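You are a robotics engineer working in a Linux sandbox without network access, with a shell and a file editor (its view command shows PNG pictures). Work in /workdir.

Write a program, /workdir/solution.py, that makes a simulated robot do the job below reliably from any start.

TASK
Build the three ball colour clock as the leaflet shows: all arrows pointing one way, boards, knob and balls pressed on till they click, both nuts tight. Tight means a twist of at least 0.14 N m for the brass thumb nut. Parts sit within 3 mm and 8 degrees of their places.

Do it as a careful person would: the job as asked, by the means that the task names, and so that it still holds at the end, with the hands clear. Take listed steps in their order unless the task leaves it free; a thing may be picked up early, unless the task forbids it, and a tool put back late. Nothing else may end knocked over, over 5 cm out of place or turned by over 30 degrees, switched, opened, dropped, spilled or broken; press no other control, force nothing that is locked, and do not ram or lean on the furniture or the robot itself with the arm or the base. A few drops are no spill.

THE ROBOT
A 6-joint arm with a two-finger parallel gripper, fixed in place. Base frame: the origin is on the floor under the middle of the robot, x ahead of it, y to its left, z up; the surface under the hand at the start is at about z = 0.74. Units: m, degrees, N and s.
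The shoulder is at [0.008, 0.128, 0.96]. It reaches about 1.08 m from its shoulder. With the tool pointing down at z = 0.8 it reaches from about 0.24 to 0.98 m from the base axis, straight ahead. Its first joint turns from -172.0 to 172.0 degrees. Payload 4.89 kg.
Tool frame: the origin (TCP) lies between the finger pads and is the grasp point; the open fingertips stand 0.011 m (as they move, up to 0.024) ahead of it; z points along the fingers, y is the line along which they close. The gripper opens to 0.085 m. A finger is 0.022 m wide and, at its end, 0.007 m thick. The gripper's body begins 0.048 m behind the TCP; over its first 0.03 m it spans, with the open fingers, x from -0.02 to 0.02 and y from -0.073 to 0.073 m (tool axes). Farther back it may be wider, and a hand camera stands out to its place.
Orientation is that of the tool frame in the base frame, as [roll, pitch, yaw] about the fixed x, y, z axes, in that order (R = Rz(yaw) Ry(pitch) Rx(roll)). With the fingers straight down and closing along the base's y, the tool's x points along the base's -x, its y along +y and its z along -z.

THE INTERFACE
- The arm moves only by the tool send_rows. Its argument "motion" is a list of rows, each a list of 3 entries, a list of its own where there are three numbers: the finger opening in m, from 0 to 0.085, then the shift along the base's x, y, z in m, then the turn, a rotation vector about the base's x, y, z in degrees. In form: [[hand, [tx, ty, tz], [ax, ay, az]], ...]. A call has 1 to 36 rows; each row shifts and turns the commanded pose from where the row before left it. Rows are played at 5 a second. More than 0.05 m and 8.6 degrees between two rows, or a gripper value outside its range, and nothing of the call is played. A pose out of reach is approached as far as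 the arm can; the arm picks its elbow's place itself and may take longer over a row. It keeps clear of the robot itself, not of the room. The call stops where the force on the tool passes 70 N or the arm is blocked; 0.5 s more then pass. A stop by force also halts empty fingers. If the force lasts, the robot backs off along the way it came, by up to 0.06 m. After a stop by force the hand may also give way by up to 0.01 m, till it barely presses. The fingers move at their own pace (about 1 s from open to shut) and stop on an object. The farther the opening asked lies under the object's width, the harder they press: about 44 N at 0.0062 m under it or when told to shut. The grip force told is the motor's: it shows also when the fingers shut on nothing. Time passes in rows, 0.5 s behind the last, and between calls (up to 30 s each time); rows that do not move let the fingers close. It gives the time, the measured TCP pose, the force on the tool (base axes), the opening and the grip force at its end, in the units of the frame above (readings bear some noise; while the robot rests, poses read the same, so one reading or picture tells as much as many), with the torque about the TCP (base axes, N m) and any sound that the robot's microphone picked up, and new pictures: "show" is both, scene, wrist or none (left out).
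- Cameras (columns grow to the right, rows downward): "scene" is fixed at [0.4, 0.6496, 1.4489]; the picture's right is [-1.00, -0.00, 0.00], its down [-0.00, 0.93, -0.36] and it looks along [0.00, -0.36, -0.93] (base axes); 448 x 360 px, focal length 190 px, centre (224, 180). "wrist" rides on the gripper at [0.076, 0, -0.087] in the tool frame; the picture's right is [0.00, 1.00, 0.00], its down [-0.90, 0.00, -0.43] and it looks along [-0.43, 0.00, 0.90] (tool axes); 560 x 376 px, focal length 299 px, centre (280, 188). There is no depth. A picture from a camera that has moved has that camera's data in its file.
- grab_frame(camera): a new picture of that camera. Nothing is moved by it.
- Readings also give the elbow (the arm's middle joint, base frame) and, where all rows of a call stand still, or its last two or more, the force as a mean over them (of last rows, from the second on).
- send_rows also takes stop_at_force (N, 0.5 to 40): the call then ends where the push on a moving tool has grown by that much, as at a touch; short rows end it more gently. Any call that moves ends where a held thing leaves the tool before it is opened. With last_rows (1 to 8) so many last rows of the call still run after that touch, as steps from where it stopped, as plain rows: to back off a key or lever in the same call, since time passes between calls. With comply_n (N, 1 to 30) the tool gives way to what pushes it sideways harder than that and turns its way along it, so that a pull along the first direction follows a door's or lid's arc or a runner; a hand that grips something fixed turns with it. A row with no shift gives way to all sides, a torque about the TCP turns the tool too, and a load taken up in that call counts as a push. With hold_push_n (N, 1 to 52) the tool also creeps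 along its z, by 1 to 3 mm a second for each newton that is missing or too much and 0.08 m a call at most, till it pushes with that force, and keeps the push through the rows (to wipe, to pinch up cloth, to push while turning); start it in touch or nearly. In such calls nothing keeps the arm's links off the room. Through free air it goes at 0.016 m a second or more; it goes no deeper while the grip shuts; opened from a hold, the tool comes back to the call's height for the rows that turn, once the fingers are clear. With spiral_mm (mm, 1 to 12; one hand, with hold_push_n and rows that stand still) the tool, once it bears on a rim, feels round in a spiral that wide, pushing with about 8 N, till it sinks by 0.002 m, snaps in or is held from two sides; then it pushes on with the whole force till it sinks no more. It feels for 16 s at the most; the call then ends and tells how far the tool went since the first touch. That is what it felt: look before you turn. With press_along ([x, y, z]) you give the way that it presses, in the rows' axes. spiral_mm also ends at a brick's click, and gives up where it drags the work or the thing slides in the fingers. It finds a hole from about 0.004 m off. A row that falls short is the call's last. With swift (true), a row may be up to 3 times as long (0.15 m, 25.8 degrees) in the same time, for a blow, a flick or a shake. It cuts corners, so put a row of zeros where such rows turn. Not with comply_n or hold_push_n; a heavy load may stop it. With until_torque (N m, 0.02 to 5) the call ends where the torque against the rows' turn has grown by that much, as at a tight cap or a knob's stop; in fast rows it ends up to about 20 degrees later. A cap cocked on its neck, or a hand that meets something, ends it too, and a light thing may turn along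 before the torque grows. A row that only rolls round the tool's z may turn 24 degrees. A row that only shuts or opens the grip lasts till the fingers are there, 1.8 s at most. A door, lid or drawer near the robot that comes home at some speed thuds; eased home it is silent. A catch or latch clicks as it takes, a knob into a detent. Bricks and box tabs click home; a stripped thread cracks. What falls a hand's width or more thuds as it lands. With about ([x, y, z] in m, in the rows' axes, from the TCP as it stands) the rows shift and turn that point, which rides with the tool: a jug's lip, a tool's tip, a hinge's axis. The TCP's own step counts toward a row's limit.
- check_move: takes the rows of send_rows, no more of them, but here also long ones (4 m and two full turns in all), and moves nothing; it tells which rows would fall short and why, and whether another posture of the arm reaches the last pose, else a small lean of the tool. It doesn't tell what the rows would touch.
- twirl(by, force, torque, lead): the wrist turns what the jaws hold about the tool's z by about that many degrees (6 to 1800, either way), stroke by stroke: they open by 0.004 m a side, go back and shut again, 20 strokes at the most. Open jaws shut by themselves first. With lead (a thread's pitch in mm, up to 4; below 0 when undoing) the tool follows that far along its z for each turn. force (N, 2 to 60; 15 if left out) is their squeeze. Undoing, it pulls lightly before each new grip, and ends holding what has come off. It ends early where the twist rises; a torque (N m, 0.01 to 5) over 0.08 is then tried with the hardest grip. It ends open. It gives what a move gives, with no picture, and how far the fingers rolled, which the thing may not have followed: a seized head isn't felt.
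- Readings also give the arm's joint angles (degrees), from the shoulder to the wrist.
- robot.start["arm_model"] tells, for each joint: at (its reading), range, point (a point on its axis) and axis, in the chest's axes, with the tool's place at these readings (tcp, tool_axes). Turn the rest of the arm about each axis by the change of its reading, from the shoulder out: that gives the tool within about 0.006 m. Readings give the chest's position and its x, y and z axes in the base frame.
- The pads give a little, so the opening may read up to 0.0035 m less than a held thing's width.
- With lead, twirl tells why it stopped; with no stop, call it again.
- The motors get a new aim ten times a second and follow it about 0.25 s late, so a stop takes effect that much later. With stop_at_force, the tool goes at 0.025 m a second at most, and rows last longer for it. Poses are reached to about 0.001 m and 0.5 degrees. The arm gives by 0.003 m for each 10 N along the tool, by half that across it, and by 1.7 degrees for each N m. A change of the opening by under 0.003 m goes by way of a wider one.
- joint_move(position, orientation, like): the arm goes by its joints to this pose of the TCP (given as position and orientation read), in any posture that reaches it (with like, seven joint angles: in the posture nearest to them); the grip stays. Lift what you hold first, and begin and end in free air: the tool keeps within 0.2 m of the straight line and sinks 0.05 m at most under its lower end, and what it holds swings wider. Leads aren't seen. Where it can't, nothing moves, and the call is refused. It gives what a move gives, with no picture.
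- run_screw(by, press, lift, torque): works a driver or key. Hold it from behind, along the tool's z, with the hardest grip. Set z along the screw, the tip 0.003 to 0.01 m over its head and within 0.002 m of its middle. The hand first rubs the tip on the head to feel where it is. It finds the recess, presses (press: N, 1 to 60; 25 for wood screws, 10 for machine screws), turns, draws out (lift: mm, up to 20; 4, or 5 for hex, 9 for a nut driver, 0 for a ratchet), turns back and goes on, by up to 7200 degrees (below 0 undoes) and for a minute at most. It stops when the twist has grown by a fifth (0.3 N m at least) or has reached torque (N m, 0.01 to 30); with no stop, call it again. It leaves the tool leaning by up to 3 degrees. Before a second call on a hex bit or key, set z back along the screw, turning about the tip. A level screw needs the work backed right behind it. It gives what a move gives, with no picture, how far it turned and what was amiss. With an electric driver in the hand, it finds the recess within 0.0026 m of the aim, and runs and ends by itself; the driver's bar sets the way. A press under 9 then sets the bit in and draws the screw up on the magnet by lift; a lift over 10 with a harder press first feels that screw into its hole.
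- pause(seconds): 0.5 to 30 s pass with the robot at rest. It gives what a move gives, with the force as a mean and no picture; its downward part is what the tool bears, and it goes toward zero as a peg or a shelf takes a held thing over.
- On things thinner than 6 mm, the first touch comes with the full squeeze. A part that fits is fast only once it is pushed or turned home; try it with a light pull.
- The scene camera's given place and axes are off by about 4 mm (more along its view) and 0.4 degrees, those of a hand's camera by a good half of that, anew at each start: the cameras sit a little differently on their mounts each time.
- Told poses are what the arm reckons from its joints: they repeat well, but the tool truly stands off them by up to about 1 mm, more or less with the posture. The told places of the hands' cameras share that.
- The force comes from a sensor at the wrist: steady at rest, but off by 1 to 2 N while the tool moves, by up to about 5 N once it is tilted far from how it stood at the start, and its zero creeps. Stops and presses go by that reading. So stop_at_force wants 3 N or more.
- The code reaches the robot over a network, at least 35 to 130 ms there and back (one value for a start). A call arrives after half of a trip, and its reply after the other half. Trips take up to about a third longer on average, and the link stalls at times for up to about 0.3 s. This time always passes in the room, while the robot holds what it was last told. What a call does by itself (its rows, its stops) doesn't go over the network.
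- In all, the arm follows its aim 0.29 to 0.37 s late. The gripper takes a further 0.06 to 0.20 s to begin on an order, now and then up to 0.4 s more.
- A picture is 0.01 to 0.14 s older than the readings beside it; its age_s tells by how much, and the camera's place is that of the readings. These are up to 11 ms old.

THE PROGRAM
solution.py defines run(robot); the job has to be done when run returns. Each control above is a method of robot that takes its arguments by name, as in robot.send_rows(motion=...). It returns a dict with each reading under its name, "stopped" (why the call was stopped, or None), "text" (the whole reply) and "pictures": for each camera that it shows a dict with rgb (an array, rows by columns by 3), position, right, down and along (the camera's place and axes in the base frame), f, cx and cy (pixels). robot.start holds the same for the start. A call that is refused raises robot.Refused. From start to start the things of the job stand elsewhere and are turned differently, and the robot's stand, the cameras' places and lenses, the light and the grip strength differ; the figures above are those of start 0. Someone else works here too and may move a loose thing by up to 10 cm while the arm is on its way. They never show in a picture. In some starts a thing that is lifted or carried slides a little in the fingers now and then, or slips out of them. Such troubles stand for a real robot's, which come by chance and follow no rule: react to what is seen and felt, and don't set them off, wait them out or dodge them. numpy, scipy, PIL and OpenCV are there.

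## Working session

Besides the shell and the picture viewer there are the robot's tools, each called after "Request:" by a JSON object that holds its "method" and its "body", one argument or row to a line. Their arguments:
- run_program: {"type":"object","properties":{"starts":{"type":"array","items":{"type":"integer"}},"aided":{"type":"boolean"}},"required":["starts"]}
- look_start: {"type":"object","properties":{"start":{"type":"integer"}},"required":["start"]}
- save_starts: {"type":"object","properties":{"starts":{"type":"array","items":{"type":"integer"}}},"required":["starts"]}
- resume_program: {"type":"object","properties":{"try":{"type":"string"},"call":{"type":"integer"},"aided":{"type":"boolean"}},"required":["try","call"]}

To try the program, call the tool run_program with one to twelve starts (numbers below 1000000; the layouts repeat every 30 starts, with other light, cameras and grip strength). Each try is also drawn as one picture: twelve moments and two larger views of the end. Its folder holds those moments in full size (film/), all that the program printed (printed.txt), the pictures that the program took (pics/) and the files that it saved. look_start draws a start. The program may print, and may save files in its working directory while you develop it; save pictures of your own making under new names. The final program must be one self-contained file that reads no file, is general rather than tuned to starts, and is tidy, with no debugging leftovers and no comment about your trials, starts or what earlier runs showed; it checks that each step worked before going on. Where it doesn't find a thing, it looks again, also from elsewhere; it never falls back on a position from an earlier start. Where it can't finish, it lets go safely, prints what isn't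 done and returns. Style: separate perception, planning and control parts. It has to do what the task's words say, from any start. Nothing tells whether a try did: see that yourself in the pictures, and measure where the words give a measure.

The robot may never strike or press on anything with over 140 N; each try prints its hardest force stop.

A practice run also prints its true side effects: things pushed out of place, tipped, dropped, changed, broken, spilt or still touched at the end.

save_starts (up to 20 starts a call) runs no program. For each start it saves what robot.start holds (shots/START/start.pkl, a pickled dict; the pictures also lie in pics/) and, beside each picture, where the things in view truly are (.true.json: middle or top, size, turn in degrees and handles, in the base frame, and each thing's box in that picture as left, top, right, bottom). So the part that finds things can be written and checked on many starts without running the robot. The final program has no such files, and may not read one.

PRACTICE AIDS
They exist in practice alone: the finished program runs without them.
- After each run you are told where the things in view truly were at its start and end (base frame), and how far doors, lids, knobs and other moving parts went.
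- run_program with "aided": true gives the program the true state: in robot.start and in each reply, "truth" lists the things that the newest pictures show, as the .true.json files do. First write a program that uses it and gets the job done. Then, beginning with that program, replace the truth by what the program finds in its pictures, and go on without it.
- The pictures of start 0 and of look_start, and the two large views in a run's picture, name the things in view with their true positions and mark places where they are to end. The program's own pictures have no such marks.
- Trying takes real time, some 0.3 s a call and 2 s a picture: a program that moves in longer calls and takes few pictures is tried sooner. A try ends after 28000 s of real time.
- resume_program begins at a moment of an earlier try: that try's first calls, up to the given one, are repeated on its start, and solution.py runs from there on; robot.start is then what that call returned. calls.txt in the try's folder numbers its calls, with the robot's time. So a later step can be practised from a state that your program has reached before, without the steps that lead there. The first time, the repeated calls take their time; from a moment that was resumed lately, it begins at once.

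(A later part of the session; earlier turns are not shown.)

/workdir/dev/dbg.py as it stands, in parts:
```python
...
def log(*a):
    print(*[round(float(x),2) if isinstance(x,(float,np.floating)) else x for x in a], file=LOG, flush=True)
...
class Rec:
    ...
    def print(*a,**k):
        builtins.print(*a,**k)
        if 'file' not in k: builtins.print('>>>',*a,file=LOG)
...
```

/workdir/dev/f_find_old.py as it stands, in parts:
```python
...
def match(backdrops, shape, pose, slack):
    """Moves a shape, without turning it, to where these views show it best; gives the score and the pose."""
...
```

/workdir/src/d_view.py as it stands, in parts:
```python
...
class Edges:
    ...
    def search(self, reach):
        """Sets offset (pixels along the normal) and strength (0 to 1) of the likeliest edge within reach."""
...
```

```bash
cd /workdir; cat src/k_arm.py src/l_eyes.py
```

```text
# ======================================================================== control: the arm

class Trouble(Exception):
    """A step has not gone as planned; it may be tried again."""


class Arm:
    """Sends the robot's calls and keeps its last readings. held is the part in the fingers, in the tool's axes."""

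    def __init__(self, robot):
        self.robot, self.reach = robot, Reach(robot.start)
        self.opening, self.mount, self.clicks, self.held = WIDE, Pose(), 0, None
        self.read(robot.start)

    def read(self, reply):
        self.pose = Pose(Rotation.from_euler("xyz", reply["orientation"], degrees=True).as_matrix(), reply["position"])
        self.width, self.torque = reply["gripper_width"], np.array(reply["ft_torque"])
        self.text, self.stopped = reply.get("text", ""), reply.get("stopped") or ""
        self.heard = " ".join(line for line in self.text.split("\n") if line.startswith("heard"))
        self.clicks += "snap" in self.heard or "click" in self.heard
        self.reply = reply  #D
        if self.heard or self.stopped and "as was asked" not in self.stopped: log("   !", self.heard, self.stopped[:90])  #D

    def call(self, control, **arguments):
        try:
            self.read(getattr(self.robot, control)(**arguments))
        except self.robot.Refused as refusal:
            raise Trouble("the robot refused a call: %s" % refusal) from refusal

    def part(self):
        """The held part, where it is now."""
        return self.held.at(self.pose @ self.held.pose)

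    def row(self, shift=(0, 0, 0), spin=(0, 0, 0)):
        return [float(self.opening), [float(s) for s in shift], [float(s) for s in spin]]

    def send(self, rows, **options):
        """Plays rows; tells whether all of them ran."""
        for i in range(0, len(rows), 36):
            self.call("send_rows", motion=rows[i:i + 36], **options)
            if "left the tool" in self.stopped:
                raise Trouble("the part slipped out of the fingers")
            if self.stopped or "out of reach" in self.text:
                return False
        return True

    def follow(self, corners, step=0.04, **options):
        """Goes from corner to corner in straight lines, resting at each."""
        rows, here = [], self.pose
        for corner in corners:
            if max(np.divide(here.apart(corner), (0.0002, 0.15))) > 1:
                path = self.reach.path(here, corner, step, 7.5)
                rows += [self.row(b.p - a.p, turn_vector(b.R @ a.R.T)) for a, b in zip(path, path[1:])] + [self.row()]
                here = corner
        if not self.send(rows, **options):
            raise Trouble("the arm stopped on its way: %s" % (self.stopped or "out of reach"))

    def align(self, pose):
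        """Creeps to a pose close by. A small miss is half chance, so only half of it is made good."""
        self.follow([pose], 0.003, stop_at_force=6)
        self.follow([self.pose.toward(pose, 0.5 if self.pose.apart(pose)[0] < 0.0013 else 1)], 0.003, stop_at_force=6)

    def push(self, depth, force, pace=0.001):
        """Goes straight down until it meets this force; tells whether it did."""
        count = max(1, int(np.ceil(depth / pace)))
        return not self.send([self.row(-Z * depth / count)] * count, stop_at_force=force)

    def rise(self, shift):
        """Moves clear by this shift, or by as much of it as the arm reaches."""
        share = next((s for s in (1, 0.7, 0.4) if self.reach.allows(self.pose.shifted(s * shift), 0.002)), 0.2)
        self.follow([self.pose.shifted(share * shift)], 0.012)

    def set_fingers(self, opening):
        self.opening = float(np.clip(opening, 0.0, WIDE))
        self.send([self.row()] * 2)

    def look(self):
        reply = self.robot.grab_frame(camera="wrist")
        self.truth = reply.get("truth", [])  #D
        return View(reply["pictures"]["wrist"], self.pose, self.width, self.mount)


# ======================================================================== control: looking

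ROUNDS = (((-0.3, 0.13), (-0.3, -0.08), (0, -0.08), (0.3, -0.08), (0.3, 0.13)),
          ((0.42, 0.16), (0.42, -0.08), (0.15, -0.1), (0.15, 0.12), (-0.15, 0.12), (-0.15, -0.1), (-0.42, -0.08),
           (-0.42, 0.16)))


def find_bench(arm, scene):
    """The bench, from the scene's picture; if that won't do, the hand's camera looks round from where it is."""
    views = [scene]
    for swing in (0, 60, -120, 0):
        mat = find_mat(views)
        if mat:
            return Bench(mat)
        arm.follow([arm.pose.turned(turn(swing * Z)).shifted(0.03 * Z)])
        views.append(arm.look())
    raise Trouble("the mat isn't to be found")


class Eyes:
    """Takes the hand's camera to where it is needed, and keeps the bench up to date with what it shows.

    tumbled holds the kinds of parts that are also looked for on their sides and backs.
    """

    def __init__(self, arm, ways):
        self.arm, self.ways, self.bench = arm, ways, ways.bench
        self.rounds = itertools.cycle(ROUNDS)
        self.tumbled = ROUND

    def view(self, point, distance, slant, earlier=()):
        """A picture of a point, from another side than these earlier views."""
        arm = self.arm
        poses = self.ways.viewpoints(point, distance, arm.pose, arm.opening, [v.eye for v in earlier], slant)
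        for pose in itertools.islice(poses, 10):
            route = self.ways.route(arm.pose, pose, arm.opening, arm.held)
            if route:
                arm.follow(route)
                view = arm.look()
                if arm.held:
                    view.cover(arm.held.shape, arm.part().pose)
                return view
        raise Trouble("there is no place to look from")

    def views(self, point, distance, slants):
        found = []
        for slant in slants:
            found.append(self.view(point, distance, slant, found))
        return found

    def tour(self):
        """Pictures of the whole bench; each tour takes them from other places than the last."""
        return [self.view(self.bench.mat([x, y, 0]), 0.36, 10) for x, y in next(self.rounds)]

    def explore(self, scene):
        """Finds the leaflet and the base, calibrates the camera on the base, and finds the parts."""
        bench = self.bench
        views = [self.view(bench.mat([0, 0.1, 0]), 0.45, 20)]
        bench.leaflet = find_leaflet(views + [scene], bench.mat)
        self.find_base(views)
        close = self.views(bench.base([0, 0, 0.01]), 0.2, (5, 38, 38, 38, 38))
        found, mount = calibrate(SHAPES["base"], bench.base, close, Pose())
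        log("calib", found.pose.p * 1000, found.pose.yaw, found.pose.tilt, np.round(found.shares, 2), mount.p * 1000)  #D
        if min(found.shares) < 0.25:
            raise Trouble("the pictures of the base don't agree")
        bench.base, self.arm.mount = found.pose, mount
        views[0].mount(mount)
        views += self.tour()
        bench.mat = find_mat(views) or bench.mat
        step = bench.base.p[2] - bench.table - MAT_TOP
        bench.mat = bench.mat.shifted(step * Z * (abs(step) > 0.0025 and bench.base.tilt < 1))
        bench.leaflet = find_leaflet(views, bench.mat) or bench.leaflet
        self.take_stock(views)

    def find_base(self, views):
        for again in range(3):
            found = find_base(self.tour() if again else views, self.bench.mat)
            if found:
                self.bench.base = found
                return
        raise Trouble("the base isn't to be found")

    def take_stock(self, views):
        """Replaces the list of loose parts by what these views show."""
        bench = self.bench
        backdrops = [Backdrop(view, bench) for view in views]
        bar = list(filter(None, [bench.missing("bar") and find_bar(backdrops, bench)]))
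        bench.loose = bar + find_parts(backdrops, bench, bench.small_kinds(), bar, self.tumbled)
        log("stock", [(t.kind, round(float(t.merit), 2), round(t.pose.tilt)) for t in bench.loose])  #D

    def search(self, point):
        """Looks round a place for parts that have come to lie there."""
        bench = self.bench
        backdrops = [Backdrop(view, bench) for view in self.views(point, 0.3, (5, 25))]
        bench.loose = [t for t in bench.loose if gap(t.middle, point) > 0.12 or is_there(backdrops, bench, t)]
        if bench.missing("bar") and not any(thing.kind == "bar" for thing in bench.loose):
            bench.loose += filter(None, [find_bar(backdrops, bench)])
        bench.loose += find_parts(backdrops, bench, bench.small_kinds(), bench.loose, self.tumbled, (point, 0.16))
        log("search", [(t.kind, round(float(t.merit), 2), round(t.pose.tilt)) for t in bench.loose])  #D

    def inspect(self, guess):
        """Looks closely at a part and its neighbours; gives it as it really lies, or None if it has gone."""
        bench, backdrops, found = self.bench, [], guess
        others = [t for t in bench.loose if t is not guess]
        for slant in (40, 40, 40, 10) if guess.kind == "ball" else (15, 35, 35, 25):
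            view = self.view(found.middle, 0.21 if guess.kind == "bar" else 0.175, slant, [b.view for b in backdrops])
            backdrops = backdrops[-2:] + [Backdrop(view, bench)]
            if len(backdrops) >= (3 if found.kind == "ball" else 2):
                found = examine(backdrops, bench, found, others, self.tumbled)
                log("  inspect", guess.kind, "->", found.kind, round(found.merit, 2), "tilt", round(found.pose.tilt), against_truth(self.arm, found))  #D
                if not 0.2 < found.merit < 0.55:
                    break
        if found.kind == "ball":
            found = with_hole(found, guess, [b.view for b in backdrops])
        there = found.merit > 0.36
        others = [t for t in others if not there or gap(t.middle, found.middle) > 0.008]
        bench.loose = [t for t in others if gap(t.middle, found.middle) > 0.08 or is_there(backdrops, bench, t)]
        bench.loose += [found] if there else []
        bench.loose += find_parts(backdrops, bench, bench.small_kinds(), bench.loose, self.tumbled, (found.middle, 0.08))
        return found if there else None

    def find(self, kind):
        """A loose part of this kind, freshly seen from close by."""
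        checked = []
        for tours in range(3):
            if tours:
                self.tumbled = SMALL if tours == 2 else self.tumbled
                self.take_stock(self.tour())
            for _ in range(10):
                suspects = [t for t in self.bench.suspects(kind) if t not in checked]
                if not suspects:
                    break
                found = self.inspect(suspects[0])
                checked.append(found)
                if found and found.kind == kind:
                    return found
                if not found and suspects[0].kind == kind:
                    self.search(suspects[0].middle)
        raise Trouble("no %s is to be found" % kind)

    def track(self, views, others=()):
        """Brings the base's pose up to date; tells whether these views show it about where it was."""
        for doubt in (1.0, 6.0):
            found = track_base(views, self.bench, doubt, others)
            log("  base", departure(found.pose, self.bench.base), round(found.support, 2), found.count)  #D
            if found.support > 0.4:
                self.bench.base = found.pose
                return True
        return False

    def regain_base(self):
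        """Finds the base again after it may have been moved."""
        views = self.views(self.bench.base.p, 0.3, (5, 25))
        if not self.track(views):
            self.find_base(views)
            if not self.track(self.views(self.bench.base.p, 0.22, (5, 35))):
                raise Trouble("the base isn't to be found")

    def measure(self, step, stance):
        """A part that should be on its seat, as two close views show it."""
        for _ in range(2):
            thing = Thing(step.kind, self.bench.seat(step) @ stance)
            views = self.views(thing.middle, 0.21 if step.kind == "bar" else 0.17, (25, 45))
            if self.track(views, [thing]):
                break
            self.regain_base()
        return find_seated(views, self.bench, thing.at(self.bench.seat(step) @ stance), step.entry)
```

```bash
cd /workdir; cat src/m_hands.py src/n_job.py; cat dev/dbg.py; cat dev/rp.py; cat dev/lg.sh
```

```text
# ======================================================================== control: handling parts

TOUCH = 5.0
PRESSES = (11, 18, 28)
TWISTS = (0.21, 0.21, 0.19, 0.175, 0.175, 0.16)


class Hands:
    """Takes, carries, seats and tightens parts. grasp is the way in which the last part was taken."""

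    def __init__(self, arm, eyes, planner):
        self.arm, self.eyes, self.planner = arm, eyes, planner
        self.ways, self.bench, self.grasp = planner.ways, planner.bench, None

    def go(self, pose):
        arm = self.arm
        route = self.ways.route(arm.pose, pose, arm.width, arm.held)
        if not route:
            raise Trouble("there is no way to get there")
        arm.follow(route, 0.03 if arm.held else 0.04)

    def pick(self, thing, grasp):
        """Takes a part, after a last look at it, and lifts it clear."""
        arm, back = self.arm, backward(grasp.tool)
        arm.set_fingers(grasp.opening)
        self.go(grasp.tool.shifted(0.04 * back))
        last = fit(thing.shape, thing.pose, [arm.look()], [1.5, 1.5, 0.2, 0.2, 0.2, 1.5], (3, 2, 1.5))
        log("  last look", departure(last.pose, thing.pose), round(last.support, 2), last.count)  #D
        if last.count > 25 and last.support < 0.3:
            raise Trouble("the part is no longer there")
        tool = last.pose @ grasp.held.pose.inverse() if last.count > 25 and last.support > 0.45 else grasp.tool
        arm.align(tool.shifted(0.03 * back))
        arm.follow([tool.shifted(0.008 * back)], 0.003, stop_at_force=6)
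        arm.follow([tool], 0.0015, stop_at_force=6)
        short = arm.pose.local(tool.p) * [1, 0, 1]
        arm.set_fingers(0.0)
        self.grasp = grasp
        log("  gripped", round(arm.width * 1000, 1), round(grasp.width * 1000, 1), arm.reply["finger_force"], arm.reply["ft_force"], short * 1000)  #D
        if not -0.0065 < arm.width - grasp.width < 0.0025:
            self.release()
            raise Trouble("the fingers didn't close on the part")
        arm.held = grasp.held.at(grasp.held.pose.shifted(short))
        self.bench.loose.remove(thing)
        arm.follow([arm.pose.shifted(0.012 * Z)], 0.004)
        arm.rise(0.035 * back)
        self.check_hold()

    def holds(self):
        return self.arm.held is not None and self.arm.width > self.grasp.width - 0.008

    def check_hold(self):
        """Looks how the part sits in the fingers now; gives the view."""
        arm = self.arm
        if not self.holds():
            raise Trouble("the part slipped out of the fingers")
        view = arm.look()
        pose, support = find_held(view, arm.held)
        log("  held", departure(pose, arm.held.pose), round(support, 2), reversed_support(view, arm.held.at(pose)), "w", arm.width * 1000, against_truth(arm, arm.held.at(arm.pose @ pose)))  #D
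        if support > 0.35:
            arm.held = arm.held.at(pose)
        return view

    def release(self):
        """Opens the fingers a little, draws them clear, and opens them wide."""
        self.arm.set_fingers(max(self.arm.width, self.grasp.width) + 0.007)
        self.arm.held = None
        self.withdraw()

    def withdraw(self):
        arm = self.arm
        arm.rise(0.045 * backward(arm.pose))
        if self.ways.room([arm.pose], WIDE) < 0.005:
            arm.rise(0.03 * Z)
        arm.set_fingers(WIDE)

    def park(self):
        """Puts the held part down on the mat, as near upright as may be."""
        arm, grasp = self.arm, self.grasp
        found = self.planner.parking(arm.held, grasp.width, grasp.pitch, self.planner.free_spots(arm.held))
        if not found:
            raise Trouble("there is no room to put the part down")
        log("  park", self.bench.mat.local(found[1].p), np.round(hand_parts(found[1].R)[1]), "tilt", (found[1] @ arm.held.pose).tilt)  #D
        self.go(found[1].shifted(0.04 * Z))
        self.check_hold()
        lowest = arm.part().pose(arm.held.shape.skin)[:, 2].min() - self.bench.ground(arm.part().middle)
        if arm.push(lowest - 0.006, TOUCH, 0.003):
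            arm.rise(0.04 * Z)
            self.eyes.search(found[1](arm.held.middle))
            raise Trouble("something lies where the part was to be put down")
        arm.push(0.009, 3.5, 0.0007)
        self.bench.loose.append(arm.part())
        self.release()

    def hover(self, step, stance, height):
        """The tool's pose with the held part this high over its seat."""
        return (self.bench.seat(step) @ stance).shifted(height * Z) @ self.arm.held.pose.inverse()

    def height(self, step):
        """How high the held part is over its seat."""
        return self.arm.part().middle[2] - self.bench.seat(step)(self.arm.held.shape.middle)[2]

    def aim(self, step):
        """Brings the held part just over its seat, by a look at both; gives its turn in the seat."""
        arm = self.arm
        for _ in range(3):
            seating = self.planner.seating(arm.held, self.grasp.width, step, -0.5 * MM)
            if not seating:
                raise Trouble("the part can't be seated as it sits in the fingers")
            stance, before = seating[1], arm.held
            self.go(self.hover(step, stance, step.entry + 0.012))
            if not self.eyes.track([self.check_hold()], [arm.part()]):
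                self.eyes.regain_base()
            elif max(np.divide(before.pose.apart(arm.held.pose), (0.003, 5))) < 1:
                arm.align(self.hover(step, stance, step.entry + 0.004))
                return stance
        raise Trouble("the part doesn't stay over its seat")

    def enter(self, step):
        """Lowers the held part till it has gone onto its host, not just on top of it; gives its turn in the seat."""
        arm, clicks = self.arm, self.arm.clicks
        for feel in (0, 3) if step.kind == "ball" else (0, 0, 3, 5):
            stance = self.aim(step)
            arm.push(step.entry + 0.006, TOUCH)
            log("  touch", round(self.height(step) * 1000, 1), "entry", step.entry * 1000, arm.reply["ft_force"])  #D
            if feel and arm.clicks == clicks and self.height(step) > step.entry - 0.0018:
                arm.send([arm.row()] * 2, hold_push_n=8, spiral_mm=feel)
                log("  spiral", round(self.height(step) * 1000, 1), arm.text.split("\n")[-2:])  #D
            if self.holds() and (arm.clicks > clicks or self.height(step) < step.entry - 0.0018):
                return stance
            arm.rise((0.01 + max(0.0, step.entry - self.height(step))) * Z)
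        if step.kind == "ball":
            arm.held.unseen = DIRECTIONS[DIRECTIONS[:, 2] < -0.2]
        raise Trouble("the part doesn't go on")

    def press(self, clicks):
        """Presses down harder and harder till there is one more click; tells whether it came."""
        for force in PRESSES:
            if self.arm.clicks == clicks:
                self.arm.push(0.008 + force * 0.0005, force)
                log("  press", force, self.arm.reply["ft_force"], self.arm.stopped[:20])  #D
        return self.arm.clicks > clicks

    def fasten(self, step, clicks):
        """Presses or screws the held part home and lets it go; tells whether it was felt or heard to be fast."""
        if step.kind == "nut":
            fast = self.screw(step)
        elif step.clicks:
            fast = self.press(clicks)
        else:
            fast = True
            if self.height(step) > 0.0015:
                self.arm.push(self.height(step) + 0.005, 9)
        self.release()
        return fast

    def refasten(self, step, thing):
        """Tries again to get a part home that stands on its seat; tells whether it was felt or heard to be fast."""
        if step.kind != "nut":
            return self.thumb(thing) or not step.clicks
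        self.surround(step, thing.pose.p[2] - self.bench.seat(step).p[2], NUT_TURN)
        self.arm.set_fingers(0.0)
        self.arm.held = self.grasp.held
        return self.fasten(step, self.arm.clicks)

    def thumb(self, thing):
        """Presses on a part, or on the higher end of the bar, with the shut fingertips; tells whether it clicked."""
        arm, clicks = self.arm, self.arm.clicks
        end = 0.07 * np.sign(thing.pose.R[2, 0]) * (thing.kind == "bar")
        top = thing.pose(thing.shape.middle + end * X) + Z * thing.shape.size[2] / 2
        arm.set_fingers(0.0)
        for yaw in (90, -90, 0, 180):
            over = Pose(hand(self.bench.base.yaw + yaw), top + (0.008 + fingertip(0.0)) * Z)
            if self.ways.reaches(over) and self.ways.room([over], 0.0) > 0.002:
                self.go(over)
                arm.push(0.03, TOUCH)
                self.press(clicks)
                arm.rise(0.045 * Z)
                break
        arm.set_fingers(WIDE)
        return arm.clicks > clicks

    def surround(self, step, height, sweep):
        """Sets the open fingers round a nut this high on its stud, with the wrist free to turn on by sweep."""
        arm = self.arm
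        tool = Pose(hand(hand_parts(arm.pose.R)[0]), self.bench.seat(step).p + (height + self.grasp.held.pose.p[2]) * Z)
        tool = tool.turned(turn(max(0.0, arm.reach.solve(tool)[0][5] + sweep - MOST_ROLL) * Z))
        away = arm.opening == WIDE
        arm.set_fingers(self.grasp.width + 0.007)
        arm.held = None
        if away:
            self.go(tool.shifted(0.02 * Z))
        arm.follow([Pose(tool.R, [*tool.p[:2], arm.pose.p[2]])])
        arm.align(tool)

    def screw(self, step):
        """Starts the held nut on its thread, runs it down and tightens it; tells whether it is tight."""
        arm = self.arm
        if self.height(step) > 0.003:
            axis = [float(a) for a in arm.part().middle - arm.pose.p]
            arm.send([arm.row(spin=-8 * Z)] * (NUT_TURN // 8), hold_push_n=4, about=axis)
        log("  started", self.height(step) * 1000, arm.reply["ft_force"], arm.torque)  #D
        self.surround(step, self.height(step), 100)
        for _ in range(4):
            arm.call("twirl", by=1000, force=15, torque=0.12, lead=1.0)
            log("  twirl", round(arm.pose.p[2] * 1000, 1), arm.width, arm.reply["joint angles"][-1], arm.text.split("\n")[-3:])  #D
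            if arm.stopped or arm.width < self.grasp.width:
                break
        return "twist" in arm.stopped and self.tighten(step)

    def tighten(self, step):
        """Turns a nut that is down with the hardest grip, till the wrist has twice felt enough twist."""
        arm, reached = self.arm, 0
        for twist in TWISTS:
            self.surround(step, 0.0, 50)
            zero = arm.torque[2]
            arm.set_fingers(0.0)
            start = arm.pose  #D
            already = float(np.clip(arm.torque[2] - zero, -0.08, 0.02))
            arm.send([arm.row(spin=-Z)] * 36, until_torque=twist - already)
            reached += "torque" in arm.stopped
            log("  tighten", twist, already, "torque" in arm.stopped, round(start.apart(arm.pose)[1], 1), arm.torque, arm.reply["finger_force"])  #D
            if reached == 2:
                break
        return reached > 0


# ======================================================================== the job

class Stuck(Exception):
    """A part is on its seat but won't come home; trying again would only do harm."""


class Placing:
    """A part that has gone onto its seat: its turn there, the clicks heard before, and whether it felt fast."""

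    def __init__(self, stance, clicks):
        self.stance, self.clicks, self.fast = stance, clicks, False


def persevere(name, action, recover, attempts=6):
    """Tries an action, putting things right after each failure; tells whether it got through."""
    for attempt in range(attempts):
        try:
            if attempt:
                recover()
            action()
            return True
        except Stuck as stuck:
            print("%s: %s" % (name, stuck))
            break
        except Exception as trouble:
            print("%s: %s" % (name, trouble))
            if not isinstance(trouble, Trouble): import traceback; log(traceback.format_exc()[-700:])  #D
    return False


class Job:
    """Follows the leaflet step by step, and checks each step before going on."""

    def __init__(self, arm, bench):
        self.arm, self.bench = arm, bench
        ways = Ways(bench, arm.reach)
        self.eyes, self.planner = Eyes(arm, ways), Planner(ways)
        self.hands = Hands(arm, self.eyes, self.planner)
        self.placed = None

    def make_room(self, thing):
        """Moves the nearest neighbour of a part that can't be taken."""
        thing.merit = 0.0
        beside = [t for t in self.bench.near(thing.middle, 0.05 + thing.shape.size[0] / 2) if t in self.bench.loose]
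        for other in sorted(beside, key=lambda t: gap(t.middle, thing.middle))[1:]:
            other = other in self.bench.loose and self.eyes.inspect(other)
            grasp = other and self.planner.plan(other, None, self.arm.pose)
            if grasp:
                self.hands.pick(other, grasp)
                self.hands.park()
                return
        raise Trouble("there is no way to take the part")

    def take(self, step):
        """Gets a step's part into the hand as its seat needs it, turning it over on the mat if need be."""
        for _ in range(8):
            thing = self.eyes.find(step.kind)
            grasp = self.planner.plan(thing, step, self.arm.pose)
            if grasp is None:
                log("  no grasp at", self.bench.mat.local(thing.middle))  #D
                self.make_room(thing)
                continue
            log("  grasp", "direct" if grasp.direct else "staged", "pitch", grasp.pitch, "off", grasp.offset, "cost", round(grasp.cost, 2), "margin", round((grasp.opening - grasp.width) * 500, 1), "at", self.bench.mat.local(thing.middle))  #D
            self.hands.pick(thing, grasp)
            if grasp.direct and self.planner.seating(self.arm.held, grasp.width, step, -0.5 * MM):
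                return
            self.hands.park()
        raise Trouble("the part doesn't come upright")

    def confirm(self, step):
        """Looks whether the part just placed is in its place, and helps it home if need be."""
        bench, placed = self.bench, self.placed
        for attempt in range(4):
            found = self.eyes.measure(step, placed.stance)
            seated = Thing(step.kind, bench.seat(step) @ placed.stance)
            fast = self.arm.clicks > placed.clicks if step.clicks else placed.fast
            aside, height, turned = misplacement(found, seated)
            log("  measured", aside * 1000, height * 1000, turned, round(found.merit, 2), "fast", fast, against_truth(self.arm, found))  #D
            home = found.merit > 0.35 and aside < 0.0025 and abs(height) < 0.002 and turned < 7
            if fast and (home or step.clicks):
                bench.fitted.append(seated.at(bench.base.inverse() @ (found if home else seated).pose))
                self.placed = None
                return
            if found.merit < 0.35 and attempt == 0:
                continue
            if found.merit < 0.35 or aside > 0.004 or height > step.entry:
                bench.loose.append(Thing(step.kind, found.pose))
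                self.eyes.tumbled, self.placed = SMALL, None
                raise Trouble("the part isn't on its seat")
            placed.fast = self.hands.refasten(step, found)
        raise Stuck("the part doesn't come home")

    def fit(self, step):
        """Puts one part on, or goes on with the one that is already on its seat."""
        log(step.name, "t =", self.arm.reply["time"], "call", self.arm.robot.calls); keep_state(self)  #D
        if self.placed is None:
            self.take(step)
            clicks = self.arm.clicks
            self.placed = Placing(self.hands.enter(step), clicks)
            self.placed.fast = self.hands.fasten(step, clicks)
        self.confirm(step)

    def recover(self):
        """Gets the hand empty and clear, and looks for a part that it has lost."""
        arm, hands = self.arm, self.hands
        if self.placed is not None:
            hands.release()
        elif hands.holds() and "left the tool" not in arm.stopped:
            arm.rise(0.015 * Z)
            hands.park()
        elif arm.held:
            lost = arm.part().middle
            hands.release()
            self.eyes.tumbled = SMALL
            self.eyes.search(np.array([*lost[:2], self.bench.ground(lost)]))
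        elif arm.opening < WIDE:
            hands.withdraw()
        elif arm.stopped:
            arm.rise(0.03 * Z)

    def stand_clear(self):
        """Puts down what the hand holds, and lifts the hand away."""
        if not persevere("putting down", self.recover, lambda: None, 2) and self.arm.held:
            self.arm.push(0.15, TOUCH, 0.003)
            self.hands.release()
        self.arm.rise(0.08 * Z)

    def build(self, scene):
        if persevere("looking round", lambda: self.eyes.explore(scene), self.recover, 3):
            for step in LEAFLET:
                if not persevere(step.name, functools.partial(self.fit, step), self.recover):
                    break
        self.stand_clear()


def run(robot):
    arm, scene, bench = Arm(robot), View(robot.start["pictures"]["scene"]), None
    try:
        bench = find_bench(arm, scene)
        Job(arm, bench).build(scene)
    except Trouble as trouble:
        print(trouble)
    left = LEAFLET[len(bench.fitted) if bench else 0:]
    print("Not done: " + ", ".join(step.name for step in left) if left else "The clock is built.")


import pickle, time
np.set_printoptions(precision=2, suppress=True, linewidth=200)
NAMES={'clock':'base','black':'bar','cream':'spacer','blue':'blue','red':'red','green':'green','orange':'knob','brass':'nut','white':'ball'}
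def log(*a):
    print(*[round(float(x),2) if isinstance(x,(float,np.floating)) else x for x in a], file=LOG, flush=True)
def against_truth(arm, thing):
    if thing is None: return ''
    c=[t for t in arm.truth if NAMES.get(t['name'].split()[0])==thing.kind]
    if not c: return ''
    t=min(c,key=lambda t:np.linalg.norm(thing.middle-t['centre']))
    return 'T: %s yaw %.0f tilt %s'%(np.round((thing.middle-t['centre'])*1000,1), wrap(thing.pose.yaw-t['yaw']) if thing.kind in BOARDS+('bar',) else 0, t['tilt'])
def reversed_support(view, held):
    if held.kind not in BOARDS: return ''
    return 'rev %.2f'%find_held(view, held.at(held.pose @ flat_pose([0,0,0],180)))[1]
def keep_state(job):
    b=job.bench; P=lambda q: None if q is None else (q.R,q.p); T=lambda t:(t.kind,P(t.pose),t.merit,t.unseen)
    STATES.append(dict(call=job.arm.robot.calls,mat=P(b.mat),leaflet=P(b.leaflet),base=P(b.base),mount=P(job.arm.mount),fitted=[T(t) for t in b.fitted],loose=[T(t) for t in b.loose]))
STATES=[]
class Rec:
    def __init__(s,robot): s.r=robot; s.start=robot.start; s.Refused=robot.Refused; s.log=[s.strip(robot.start)]; s.calls=0
    def strip(s,o):
        o=dict(o); o['pictures']={k:{a:b for a,b in v.items() if a!='rgb'} for k,v in (o.get('pictures') or {}).items()}; return o
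    def __getattr__(s,name):
        def call(**k):
            o=getattr(s.r,name)(**k); s.calls+=1; s.log.append((name,k,s.strip(o))); return o
        return call
_run=run
def run(robot):
    global LOG, print
    LOG=open('log.txt','w'); rec=Rec(robot); t0=time.process_time(); import builtins
    def print(*a,**k):
        builtins.print(*a,**k)
        if 'file' not in k: builtins.print('>>>',*a,file=LOG)
    try: _run(rec)
    except Exception:
        import traceback; print(traceback.format_exc()[-900:])
    finally:
        pickle.dump(STATES,open('states.pkl','wb')); pickle.dump(rec.log,open('log.pkl','wb')); print('cpu',round(time.process_time()-t0),'calls',rec.calls); LOG.close()
from lib import *
from PIL import Image
import json
def load_run(d):
    return pickle.load(open(f'/workdir/runs/{d}/log.pkl','rb'))
def view_of(d,L,i,mount=None):
    j=i
    while j>0 and 'position' not in L[j][2]: j-=1
    o=L[j][2] if j else L[0]
    pic=dict(L[i][2]['pictures']['wrist']); pic['rgb']=np.array(Image.open(sorted(glob.glob(f'/workdir/runs/{d}/pics/*_wrist.png'),key=lambda f:int(os.path.basename(f).split('_')[0]))[1+shots(L).index(i)]).convert('RGB'))
    v=View(pic,Pose(Rotation.from_euler('xyz',o['orientation'],degrees=True).as_matrix(),o['position']),o['gripper_width'],mount); v.truth=L[i][2].get('truth'); v.call=i
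    return v
def shots(L): return [i for i in range(1,len(L)) if L[i][0]=='grab_frame']
def states(d): return pickle.load(open(f'/workdir/runs/{d}/states.pkl','rb'))
def bench_of(st):
    P=lambda q: None if q is None else Pose(*q); T=lambda t: Thing(t[0],P(t[1]),merit=t[2],unseen=t[3])
    b=Bench(P(st['mat'])); b.leaflet=P(st['leaflet']); b.base=P(st['base']); b.fitted=[T(t) for t in st['fitted']]; b.loose=[T(t) for t in st['loose']]; b.mount=P(st['mount']); return b
def pose_at(L,i):
    while i>0 and 'position' not in L[i][2]: i-=1
    o=L[i][2] if i else L[0]; return tool_of(o['position'],o['orientation'])
def show(L,a,b):
    for i in range(a,min(b+1,len(L))):
        n,k,o=L[i]
        if n=='grab_frame': print(i,'grab'); continue
        m=k.get('motion',[]); 
        print(i,{x:y for x,y in k.items() if x!='motion'} or '',len(m),np.round(np.sum([r[1] for r in m],0)*1000) if m else '',np.round(np.sum([r[2] for r in m],0)) if m else '','p',np.round(o['position'],3),np.round(o['orientation']),'F',o['ft_force'],'w',o['gripper_width'],'j',np.round(np.delete(o['joint angles'],2)),(o['stopped'] or '')[:45],' | '.join(l[:200] for l in o['text'].split('\n') if 'reach' in l or l.startswith('heard')))
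#!/bin/sh
# lg.sh RUN_DIR_SUFFIX 'pattern' N  -> compact log from first match
grep -A$3 -m1 "$2" /workdir/runs/$1/log.txt | grep -v "  base \[\|last look\|! heard" | sed "s/\['chest axes[^']*', //; s/; the commanded pose.*//; s/  */ /g; s/ yaw 0//; s/np.float64//g" | cut -c1-${4:-170}
```

```bash
cd /workdir/dev; for r in 020_start5 021_start67 021_start69 021_start76; do echo "== $r"; grep -B5 -A3 "slipped\|left the tool" ../runs/$r/log.txt | grep -v "  base \[\|last look" | cut -c1-200 | head -40; done
```

```text
== 020_start5
  inspect nut -> nut 0.79 tilt 0 T: [-0.5 -0.2 -0.3] yaw 0 tilt 0
  grasp direct pitch 0 off 0.0 cost 2.4 margin 6.0 at [0.31 0.15 0.01]
  gripped 21.9 21.1 43.9 [-0.3, -0.1, 0.3] [ 0.05 -0.   -0.07]
  held [ 0.13  0.04  0.09  0.04 -0.61  0.  ] 0.54 T: [-0.4 -0.5 -0.3] yaw 0 tilt 0
   !  stopped in row 20: the held thing left the tool; the commanded pose is now the measured on
>>> left nut: the part slipped out of the fingers
left nut t = 724.3 call 353
search [('ball', np.float32(0.62), 0), ('ball', np.float32(0.68), 0), ('nut', np.float32(0.74), 0), ('ball', np.float32(0.81), 0), ('nut', np.float32(0.8), 0)]
  inspect nut -> nut 0.86 tilt 0 T: [-0.3 -0.1 -0.2] yaw 0 tilt 0
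== 021_start67
  inspect nut -> nut 0.76 tilt 0 T: [ 0.1 -0.1 -0.1] yaw 0 tilt 0
  grasp direct pitch 0 off 0.0 cost 0.0 margin 6.0 at [ 0.23 -0.04  0.02]
  gripped 22.1 21.1 20.9 [1.1, 0.5, -0.9] [-0.09  0.   -0.15]
  held [-0.07 -0.18  0.19 -0.28 -0.37 -0.  ] 0.68  w 22.1 T: [-0.6 -0.3  0.1] yaw 0 tilt 1
   !  stopped in row 11: the held thing left the tool; the commanded pose is now the measured on
>>> left nut: the part slipped out of the fingers
search [('ball', 0.57, 0), ('ball', 0.65, 0), ('nut', 0.72, 0), ('ball', 0.63, 0), ('nut', 0.77, 3)]
left nut t = 603.5 call 306
  inspect nut -> nut 0.66 tilt 4 T: [-0.  -0.5 -4.4] yaw 0 tilt 180
== 021_start69
  inspect spacer -> spacer 0.72 tilt 0 T: [ 0.  -0.3 -0.1] yaw 0 tilt 0
  grasp direct pitch 0 off 0.0 cost 0.0 margin 6.0 at [-0.24  0.01  0.02]
  gripped 14.8 15.1 44.2 [-0.3, -1.4, 0.2] [-0.11  0.    0.4 ]
  held [-0.25 -0.06 -0.18 -0.09 -0.31 -0.  ] 0.66  w 14.8 T: [0.3 0.3 0.2] yaw 0 tilt 0
   !  stopped in row 10: the held thing left the tool; the commanded pose is now the measured on
>>> left spacer: the part slipped out of the fingers
search [('bar', 0.52, 0), ('ball', 0.55, 0), ('ball', 0.57, 0), ('ball', 0.54, 0), ('nut', 0.76, 0), ('knob', 0.66, 15), ('spacer', 0.62, 3), ('spacer', 0.7, 0)]
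left spacer t = 481.0 call 238
  inspect spacer -> spacer 0.78 tilt 0 T: [ 0.6  0.  -0.2] yaw 0 tilt 0
--
  grasp staged pitch 25 off -0.01 cost 3.24 margin 6.0 at [ 0.   -0.09  0.02]
  gripped 21.3 21.1 44.1 [-0.1, -1.5, 1.6] [-0.85  0.    0.44]
  held [-0.28 -0.02  0.11 -0.01 -1.11 -0.03] 0.64  w 21.3 T: [ 1.8  0.9 -0. ] yaw 0 tilt 90
  park [ 0.02 -0.09  0.03] [46. 46.  0.] tilt 1.11
   !  stopped in row 27: the held thing left the tool; the commanded pose is now the measured on
>>> right nut: the part slipped out of the fingers
search [('ball', 0.55, 0), ('ball', 0.57, 0), ('ball', 0.54, 0), ('nut', 0.67, 7)]
right nut t = 994.1 call 412
  inspect nut -> nut 0.69 tilt 2 T: [ 0.3 -0.5 -3.9] yaw 0 tilt 180
== 021_start76
  inspect knob -> knob 0.78 tilt 0 T: [0.1 0.  0. ] yaw 0 tilt 0
  grasp direct pitch 0 off 0.0 cost 0.0 margin 6.0 at [-0.31 -0.03  0.02]
  gripped 17.8 17.4 27.6 [0.2, 0.2, 0.5] [-0.46 -0.    0.03]
  held [-0.56 -0.16  0.13  0.06 -1.28  0.  ] 0.47  w 17.8 T: [ 0.1 -0.7 -0.9] yaw 0 tilt 3
   !  stopped in row 19: the held thing left the tool; the commanded pose is now the measured on
>>> knob: the part slipped out of the fingers
search [('bar', 0.75, 6), ('ball', 0.7, 0), ('ball', 0.73, 0), ('ball', 0.59, 0), ('nut', 0.86, 0), ('nut', 0.79, 90), ('spacer', 0.76, 0), ('spacer', 0.75, 0), ('spacer', 0.32, 56), ('spacer', 0.33, 
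knob t = 374.3 call 186
  inspect knob -> knob 0.76 tilt 0 T: [-0.7 -0.2  0.2] yaw 0 tilt 0
```

```bash
cd /workdir/dev; grep -h "^  gripped\|^  held\|^[a-z].* t = " ../runs/021_start6[0279]/log.txt | grep -A4 "knob t\|spacer t\|nut t" | cut -c1-150 | head -90
```

```text
knob t = 319.2 call 162
  gripped 16.7 17.2 39.8 [0.7, -0.9, 0.6] [ 0.05 -0.    0.39]
  held [-0.24 -0.06  0.27  0.   -1.31  0.  ] 0.8  w 16.7 T: [-0.  -0.7 -0.6] yaw 0 tilt 0
  held [-0.09 -0.05  0.33 -0.08  2.87  0.  ] 0.63  w 16.7 T: [ 0.3  0.4 -0.7] yaw 0 tilt 1
left spacer t = 379.4 call 190
  gripped 14.1 15.1 40.2 [0.5, -0.1, 0.5] [ 0.49 -0.    0.06]
  held [-0.76  0.   -0.11 -0.03 -0.27 -0.  ] 0.76  w 14.1 T: [ 0.7 -0.5  0.2] yaw 0 tilt 0
  held [-0.3  -0.1  -0.07 -0.18  0.81  0.  ] 0.5  w 14.1 T: [-0.1  0.4 -1.5] yaw 0 tilt 0
right spacer t = 439.4 call 219
  gripped 14.7 15.1 39.6 [0.9, 0.9, 0.6] [-0.41  0.   -0.46]
  held [-0.05 -0.1   0.04 -0.04 -0.41 -0.  ] 0.75  w 14.7 T: [-0.3 -0.2 -0.1] yaw 0 tilt 0
  held [ 0.13  0.03 -0.04  0.01  0.1   0.  ] 0.62  w 14.7 T: [-0.6 -0.3 -0.9] yaw 0 tilt 0
bar t = 494.7 call 247
--
left nut t = 550.9 call 274
  gripped 22.0 21.1 40.2 [0.6, -0.2, 0.8] [ 0.25 -0.    0.65]
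  held [-0.41  0.02 -0.21  0.14 -1.23  0.01] 0.73  w 22.0 T: [ 0.5  0.3 -0.6] yaw 0 tilt 1
  held [ 0.03 -0.09 -0.09 -0.06 -0.51 -0.  ] 0.71  w 22.0 T: [ 0.6  0.5 -1.5] yaw 0 tilt 1
right nut t = 777.9 call 320
  gripped 21.6 21.1 39.8 [1.0, 0.0, 1.4] [-0.38  0.    0.32]
  held [-0.57 -0.11  0.23 -0.15 -1.3  -0.01] 0.63  w 21.6 T: [ 0.3 -0.7 -0.2] yaw 0 tilt 15
  held [-0.26  0.02  0.11  0.01  0.89 -0.  ] 0.69  w 21.1 T: [-0.2 -1.  -0.2] yaw 0 tilt 1
left ball t = 1011.7 call 368
--
knob t = 382.0 call 191
  gripped 17.5 17.0 32.9 [0.0, 0.2, 0.1] [-0.53  0.   -0.31]
  held [-0.22  0.05  0.42  0.13 -0.23  0.  ] 0.68  w 17.5 T: [-1.1  0.7  0.4] yaw 0 tilt 0
  held [ 0.02  0.03  1.58  0.11  9.28 -0.03] 0.6  w 17.5 T: [-1.1 -0.7 -2.4] yaw 0 tilt 1
  held [ 0.43 -0.01 -0.08 -0.01 -0.61  0.  ] 0.51  w 17.5 T: [-0.9 -1.1 -1.5] yaw 0 tilt 9
left spacer t = 457.3 call 224
  gripped 14.0 15.1 32.4 [0.6, -0.4, -0.2] [0.12 0.   0.24]
  held [-0.13 -0.1  -0.07 -0.2   0.79  0.01] 0.84  w 14.0 T: [-2.1  0.5 -1.1] yaw 0 tilt 1
  held [-1.   -0.02 -0.43 -0.04  1.69  0.  ] 0.37  w 14.0 T: [-1.7  2.4 -2. ] yaw 0 tilt 1
right spacer t = 508.6 call 252
  gripped 14.9 15.1 32.8 [0.2, -0.4, 0.8] [ 0.07 -0.    0.53]
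  held [ 0.12 -0.1   0.18 -0.25  0.11  0.  ] 0.68  w 14.9 T: [-0.2  0.4  1.7] yaw 0 tilt 2
  held [-0.    0.01  0.19  0.16  0.17 -0.  ] 0.65  w 14.9 T: [-1.   0.9  0.9] yaw 0 tilt 0
bar t = 570.6 call 281
--
left nut t = 620.2 call 308
  gripped 21.9 21.1 32.5 [-0.1, 0.3, 0.3] [0.34 0.   0.24]
  held [ 0.23  0.01 -0.18  0.   -0.36  0.  ] 0.51  w 21.9 T: [-0.6  0.7  0.2] yaw 0 tilt 0
  held [-0.17 -0.22  0.08 -0.27 -1.48 -0.02] 0.68  w 21.9 T: [-0.5  0.8  0.8] yaw 0 tilt 0
right nut t = 845.4 call 354
  gripped 21.9 21.1 33.1 [0.0, 0.8, 0.8] [ 0.55  0.   -0.14]
  held [-0.14 -0.18  0.24  0.05  1.43 -0.  ] 0.72  w 21.9 T: [-0.1  0.9  1.1] yaw 0 tilt 17
  held [ 0.21  0.03  0.13  0.07  0.35 -0.  ] 0.67  w 21.9 T: [-0.8  0.6  0.1] yaw 0 tilt 2
left ball t = 1079.0 call 399
--
knob t = 340.6 call 169
  gripped 17.5 17.2 20.7 [0.3, 0.7, -1.0] [-0.2   0.   -0.44]
  held [ 0.33 -0.07  0.45 -0.08  2.17  0.01] 0.65  w 17.5 T: [-0.9  0.2 -1. ] yaw 0 tilt 0
  held [ 0.19 -0.07  1.68 -0.04  9.98  0.02] 0.62  w 17.5 T: [-1.1 -1.8 -2.7] yaw 0 tilt 1
  held [-0.13 -0.02  0.06 -0.01 -0.65  0.  ] 0.58  w 17.5 T: [-1.5 -1.6 -2.7] yaw 0 tilt 11
left spacer t = 404.7 call 201
  gripped 14.9 15.1 20.7 [0.8, 0.4, -0.7] [0.09 0.   0.38]
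  held [ 0.39  0.01  0.27  0.02  0.87 -0.  ] 0.55  w 14.9 T: [-0.4 -0.4 -0.2] yaw 0 tilt 1
  held [-0.23 -0.12  0.17 -0.12 -0.45  0.  ] 0.57  w 14.9 T: [ 0.1  0.1 -0.5] yaw 0 tilt 1
right spacer t = 460.3 call 229
  gripped 14.9 15.1 20.5 [0.4, 0.7, -0.1] [-0.28 -0.    0.03]
  held [ 0.3  -0.11  0.25 -0.18 -0.03 -0.  ] 0.83  w 14.9 T: [-0.   0.1  0.1] yaw 0 tilt 0
  held [ 0.16  0.01  0.08  0.03  0.99 -0.  ] 0.66  w 14.9 T: [ 0.7 -0.6 -0.8] yaw 0 tilt 0
bar t = 518.5 call 257
--
left nut t = 564.0 call 283
  gripped 22.1 21.1 20.9 [1.1, 0.5, -0.9] [-0.09  0.   -0.15]
  held [-0.07 -0.18  0.19 -0.28 -0.37 -0.  ] 0.68  w 22.1 T: [-0.6 -0.3  0.1] yaw 0 tilt 1
left nut t = 603.5 call 306
  gripped 22.1 21.1 20.5 [-0.1, 0.0, -0.6] [ 0.31  0.   -0.22]
  held [-0.51 -0.11  0.36 -0.08  0.16  0.  ] 0.59  w 22.1 T: [-0.  -0.7 -4.7] yaw 0 tilt 180
  held [ 0.05 -0.07  0.2  -0.06  0.25  0.  ] 0.5  w 21.6 T: [ 0.1  1.  -5.1] yaw 0 tilt 176
red board t = 94.8 call 49
--
knob t = 381.4 call 187
  gripped 17.9 17.0 44.0 [-0.3, -0.5, 0.9] [ 0.06 -0.    0.8 ]
  held [-0.2  -0.13  1.96 -0.11 10.11  0.03] 0.57  w 17.9 T: [ 0.4  2.  -2.7] yaw 0 tilt 0
  held [-0.16  0.12  0.06  0.18 -1.47 -0.06] 0.58  w 17.9 T: [-1.5 -0.9 -2.5] yaw 0 tilt 10
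left spacer t = 440.3 call 215
  gripped 14.8 15.1 44.2 [-0.3, -1.4, 0.2] [-0.11  0.    0.4 ]
  held [-0.25 -0.06 -0.18 -0.09 -0.31 -0.  ] 0.66  w 14.8 T: [0.3 0.3 0.2] yaw 0 tilt 0
left spacer t = 481.0 call 238
  gripped 14.1 15.1 43.4 [-0.7, -1.3, 0.3] [-0.01 -0.    0.2 ]
  held [-1.05 -0.12  0.07 -0.2  -0.03 -0.  ] 0.58  w 14.1 T: [ 0.9  0.4 -0.8] yaw 0 tilt 0
  held [-0.07 -0.08  0.01 -0.07 -0.12 -0.  ] 0.61  w 14.1 T: [ 0.3  0.2 -0.9] yaw 0 tilt 0
right spacer t = 534.7 call 266
  gripped 14.1 15.1 44.3 [-0.4, -1.2, 0.8] [-0.04  0.    0.83]
  held [ 0.17 -0.03  0.22 -0.02  0.29  0.  ] 0.57  w 14.1 T: [ 0.9  0.5 -0.9] yaw 0 tilt 0
  held [ 0.08  0.03 -0.04 -0.02  0.2   0.  ] 0.6  w 13.7 T: [0.3 0.1 0. ] yaw 0 tilt 0
bar t = 596.6 call 295
--
```

```bash
cd /workdir/dev; cat > s4.py <<'E'
import re,glob,numpy as np
for f in sorted(glob.glob('../runs/02[01]_*/log.txt')):
    step=''; out=[]; prev=None
    for l in open(f):
        m=re.match(r'^([a-z ]+) t = ',l)
        if m: step=m.group(1)
        if l.startswith('  gripped'): prev=None
        if l.startswith('  held'):
            v=np.array([float(x) for x in re.search(r'\[([^\]]*)\]',l).group(1).split()])
            T=re.search(r'T: \[([^\]]*)\] yaw (\S+) tilt (\S+)',l)
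            if np.abs(v[:3]).max()>1.5 or np.abs(v[3:]).max()>4: out.append((step,v.round(1).tolist(),T.group(0) if T else ''))
    print(f.split('/')[2])
    for o in out: print('    ',*o)
E
python3 s4.py
```

```text
020_start5
     right green board [1.3, -0.2, -2.8, 0.6, 4.7, -2.2] T: [-0.9 -0.4  0.3] yaw 3 tilt 22
     right ball [-2.6, -0.0, 0.8, -0.0, -0.0, -0.0] T: [-1.   0.4  1.7] yaw 0 tilt 92
     right ball [-0.3, -0.0, -2.0, -0.0, 0.0, -0.0] T: [-0.6 -0.1 -0.8] yaw 0 tilt 0
020_start6
     left green board [-1.6, -0.0, 3.8, -0.0, 0.4, -0.2] T: [-0.   2.  -4.6] yaw -0 tilt 1
     right green board [1.6, 0.1, 0.8, -0.1, 3.5, 0.4] T: [-0.7  1.1  0.4] yaw -0 tilt 1
     knob [-0.7, -0.1, 3.6, -0.1, 1.6, 0.0] T: [-1.6 -0.7 -2.9] yaw 0 tilt 0
021_start60
021_start61
     knob [-1.6, 0.1, -0.0, 0.1, 1.3, -0.0] T: [-0.5  0.5 -1.5] yaw 0 tilt 2
     middle ball [-2.1, 0.2, 3.8, -0.0, -0.0, -0.0] T: [-0.2 -0.4  0.1] yaw 0 tilt 99
021_start62
     blue board [0.1, -0.1, 2.7, -1.5, 0.4, 0.1] T: [-0.5  0.4  1.5] yaw -0 tilt 1
     knob [0.0, 0.0, 1.6, 0.1, 9.3, -0.0] T: [-1.1 -0.7 -2.4] yaw 0 tilt 1
     left ball [-2.0, -0.2, -0.9, -0.0, -0.0, -0.0] T: [-1.   1.4  0.6] yaw 0 tilt 179
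     right ball [-1.5, -0.4, -3.4, 0.0, 0.0, 0.0] T: [0.1 1.8 1.8] yaw 0 tilt 179
021_start64
021_start67
     red board [1.9, -0.0, 1.1, 0.0, 1.8, 0.0] T: [-0.9  1.2  2.2] yaw 0 tilt 0
     knob [0.2, -0.1, 1.7, -0.0, 10.0, 0.0] T: [-1.1 -1.8 -2.7] yaw 0 tilt 1
021_start69
     left green board [1.7, 0.2, 0.4, 0.2, 7.9, -0.4] T: [ 1.2 -0.7 -1.1] yaw -0 tilt 4
     left green board [-0.3, 0.1, -0.2, -0.0, -4.2, 0.2] T: [ 0.8  0.2 -0.1] yaw -0 tilt 3
     knob [-0.2, -0.1, 2.0, -0.1, 10.1, 0.0] T: [ 0.4  2.  -2.7] yaw 0 tilt 0
     right nut [-0.4, -0.0, -0.2, -0.1, -4.2, -0.0] T: [ 0.3 -0.1 -3.9] yaw 0 tilt 177
021_start70
     knob [1.5, -0.1, 1.2, -0.1, 21.4, 0.1] T: [-0.3  0.7 -2.1] yaw 0 tilt 0
021_start74
021_start76
021_start79
021_start82
     knob [-0.0, 0.1, 1.5, 0.2, 9.2, -0.0] T: [-1.7 -0.4 -2.4] yaw 0 tilt 1
     right ball [-2.3, 0.1, -3.4, -0.0, 0.0, -0.0] T: [-0.9  0.4  0. ] yaw 0 tilt 177
021_start89
```

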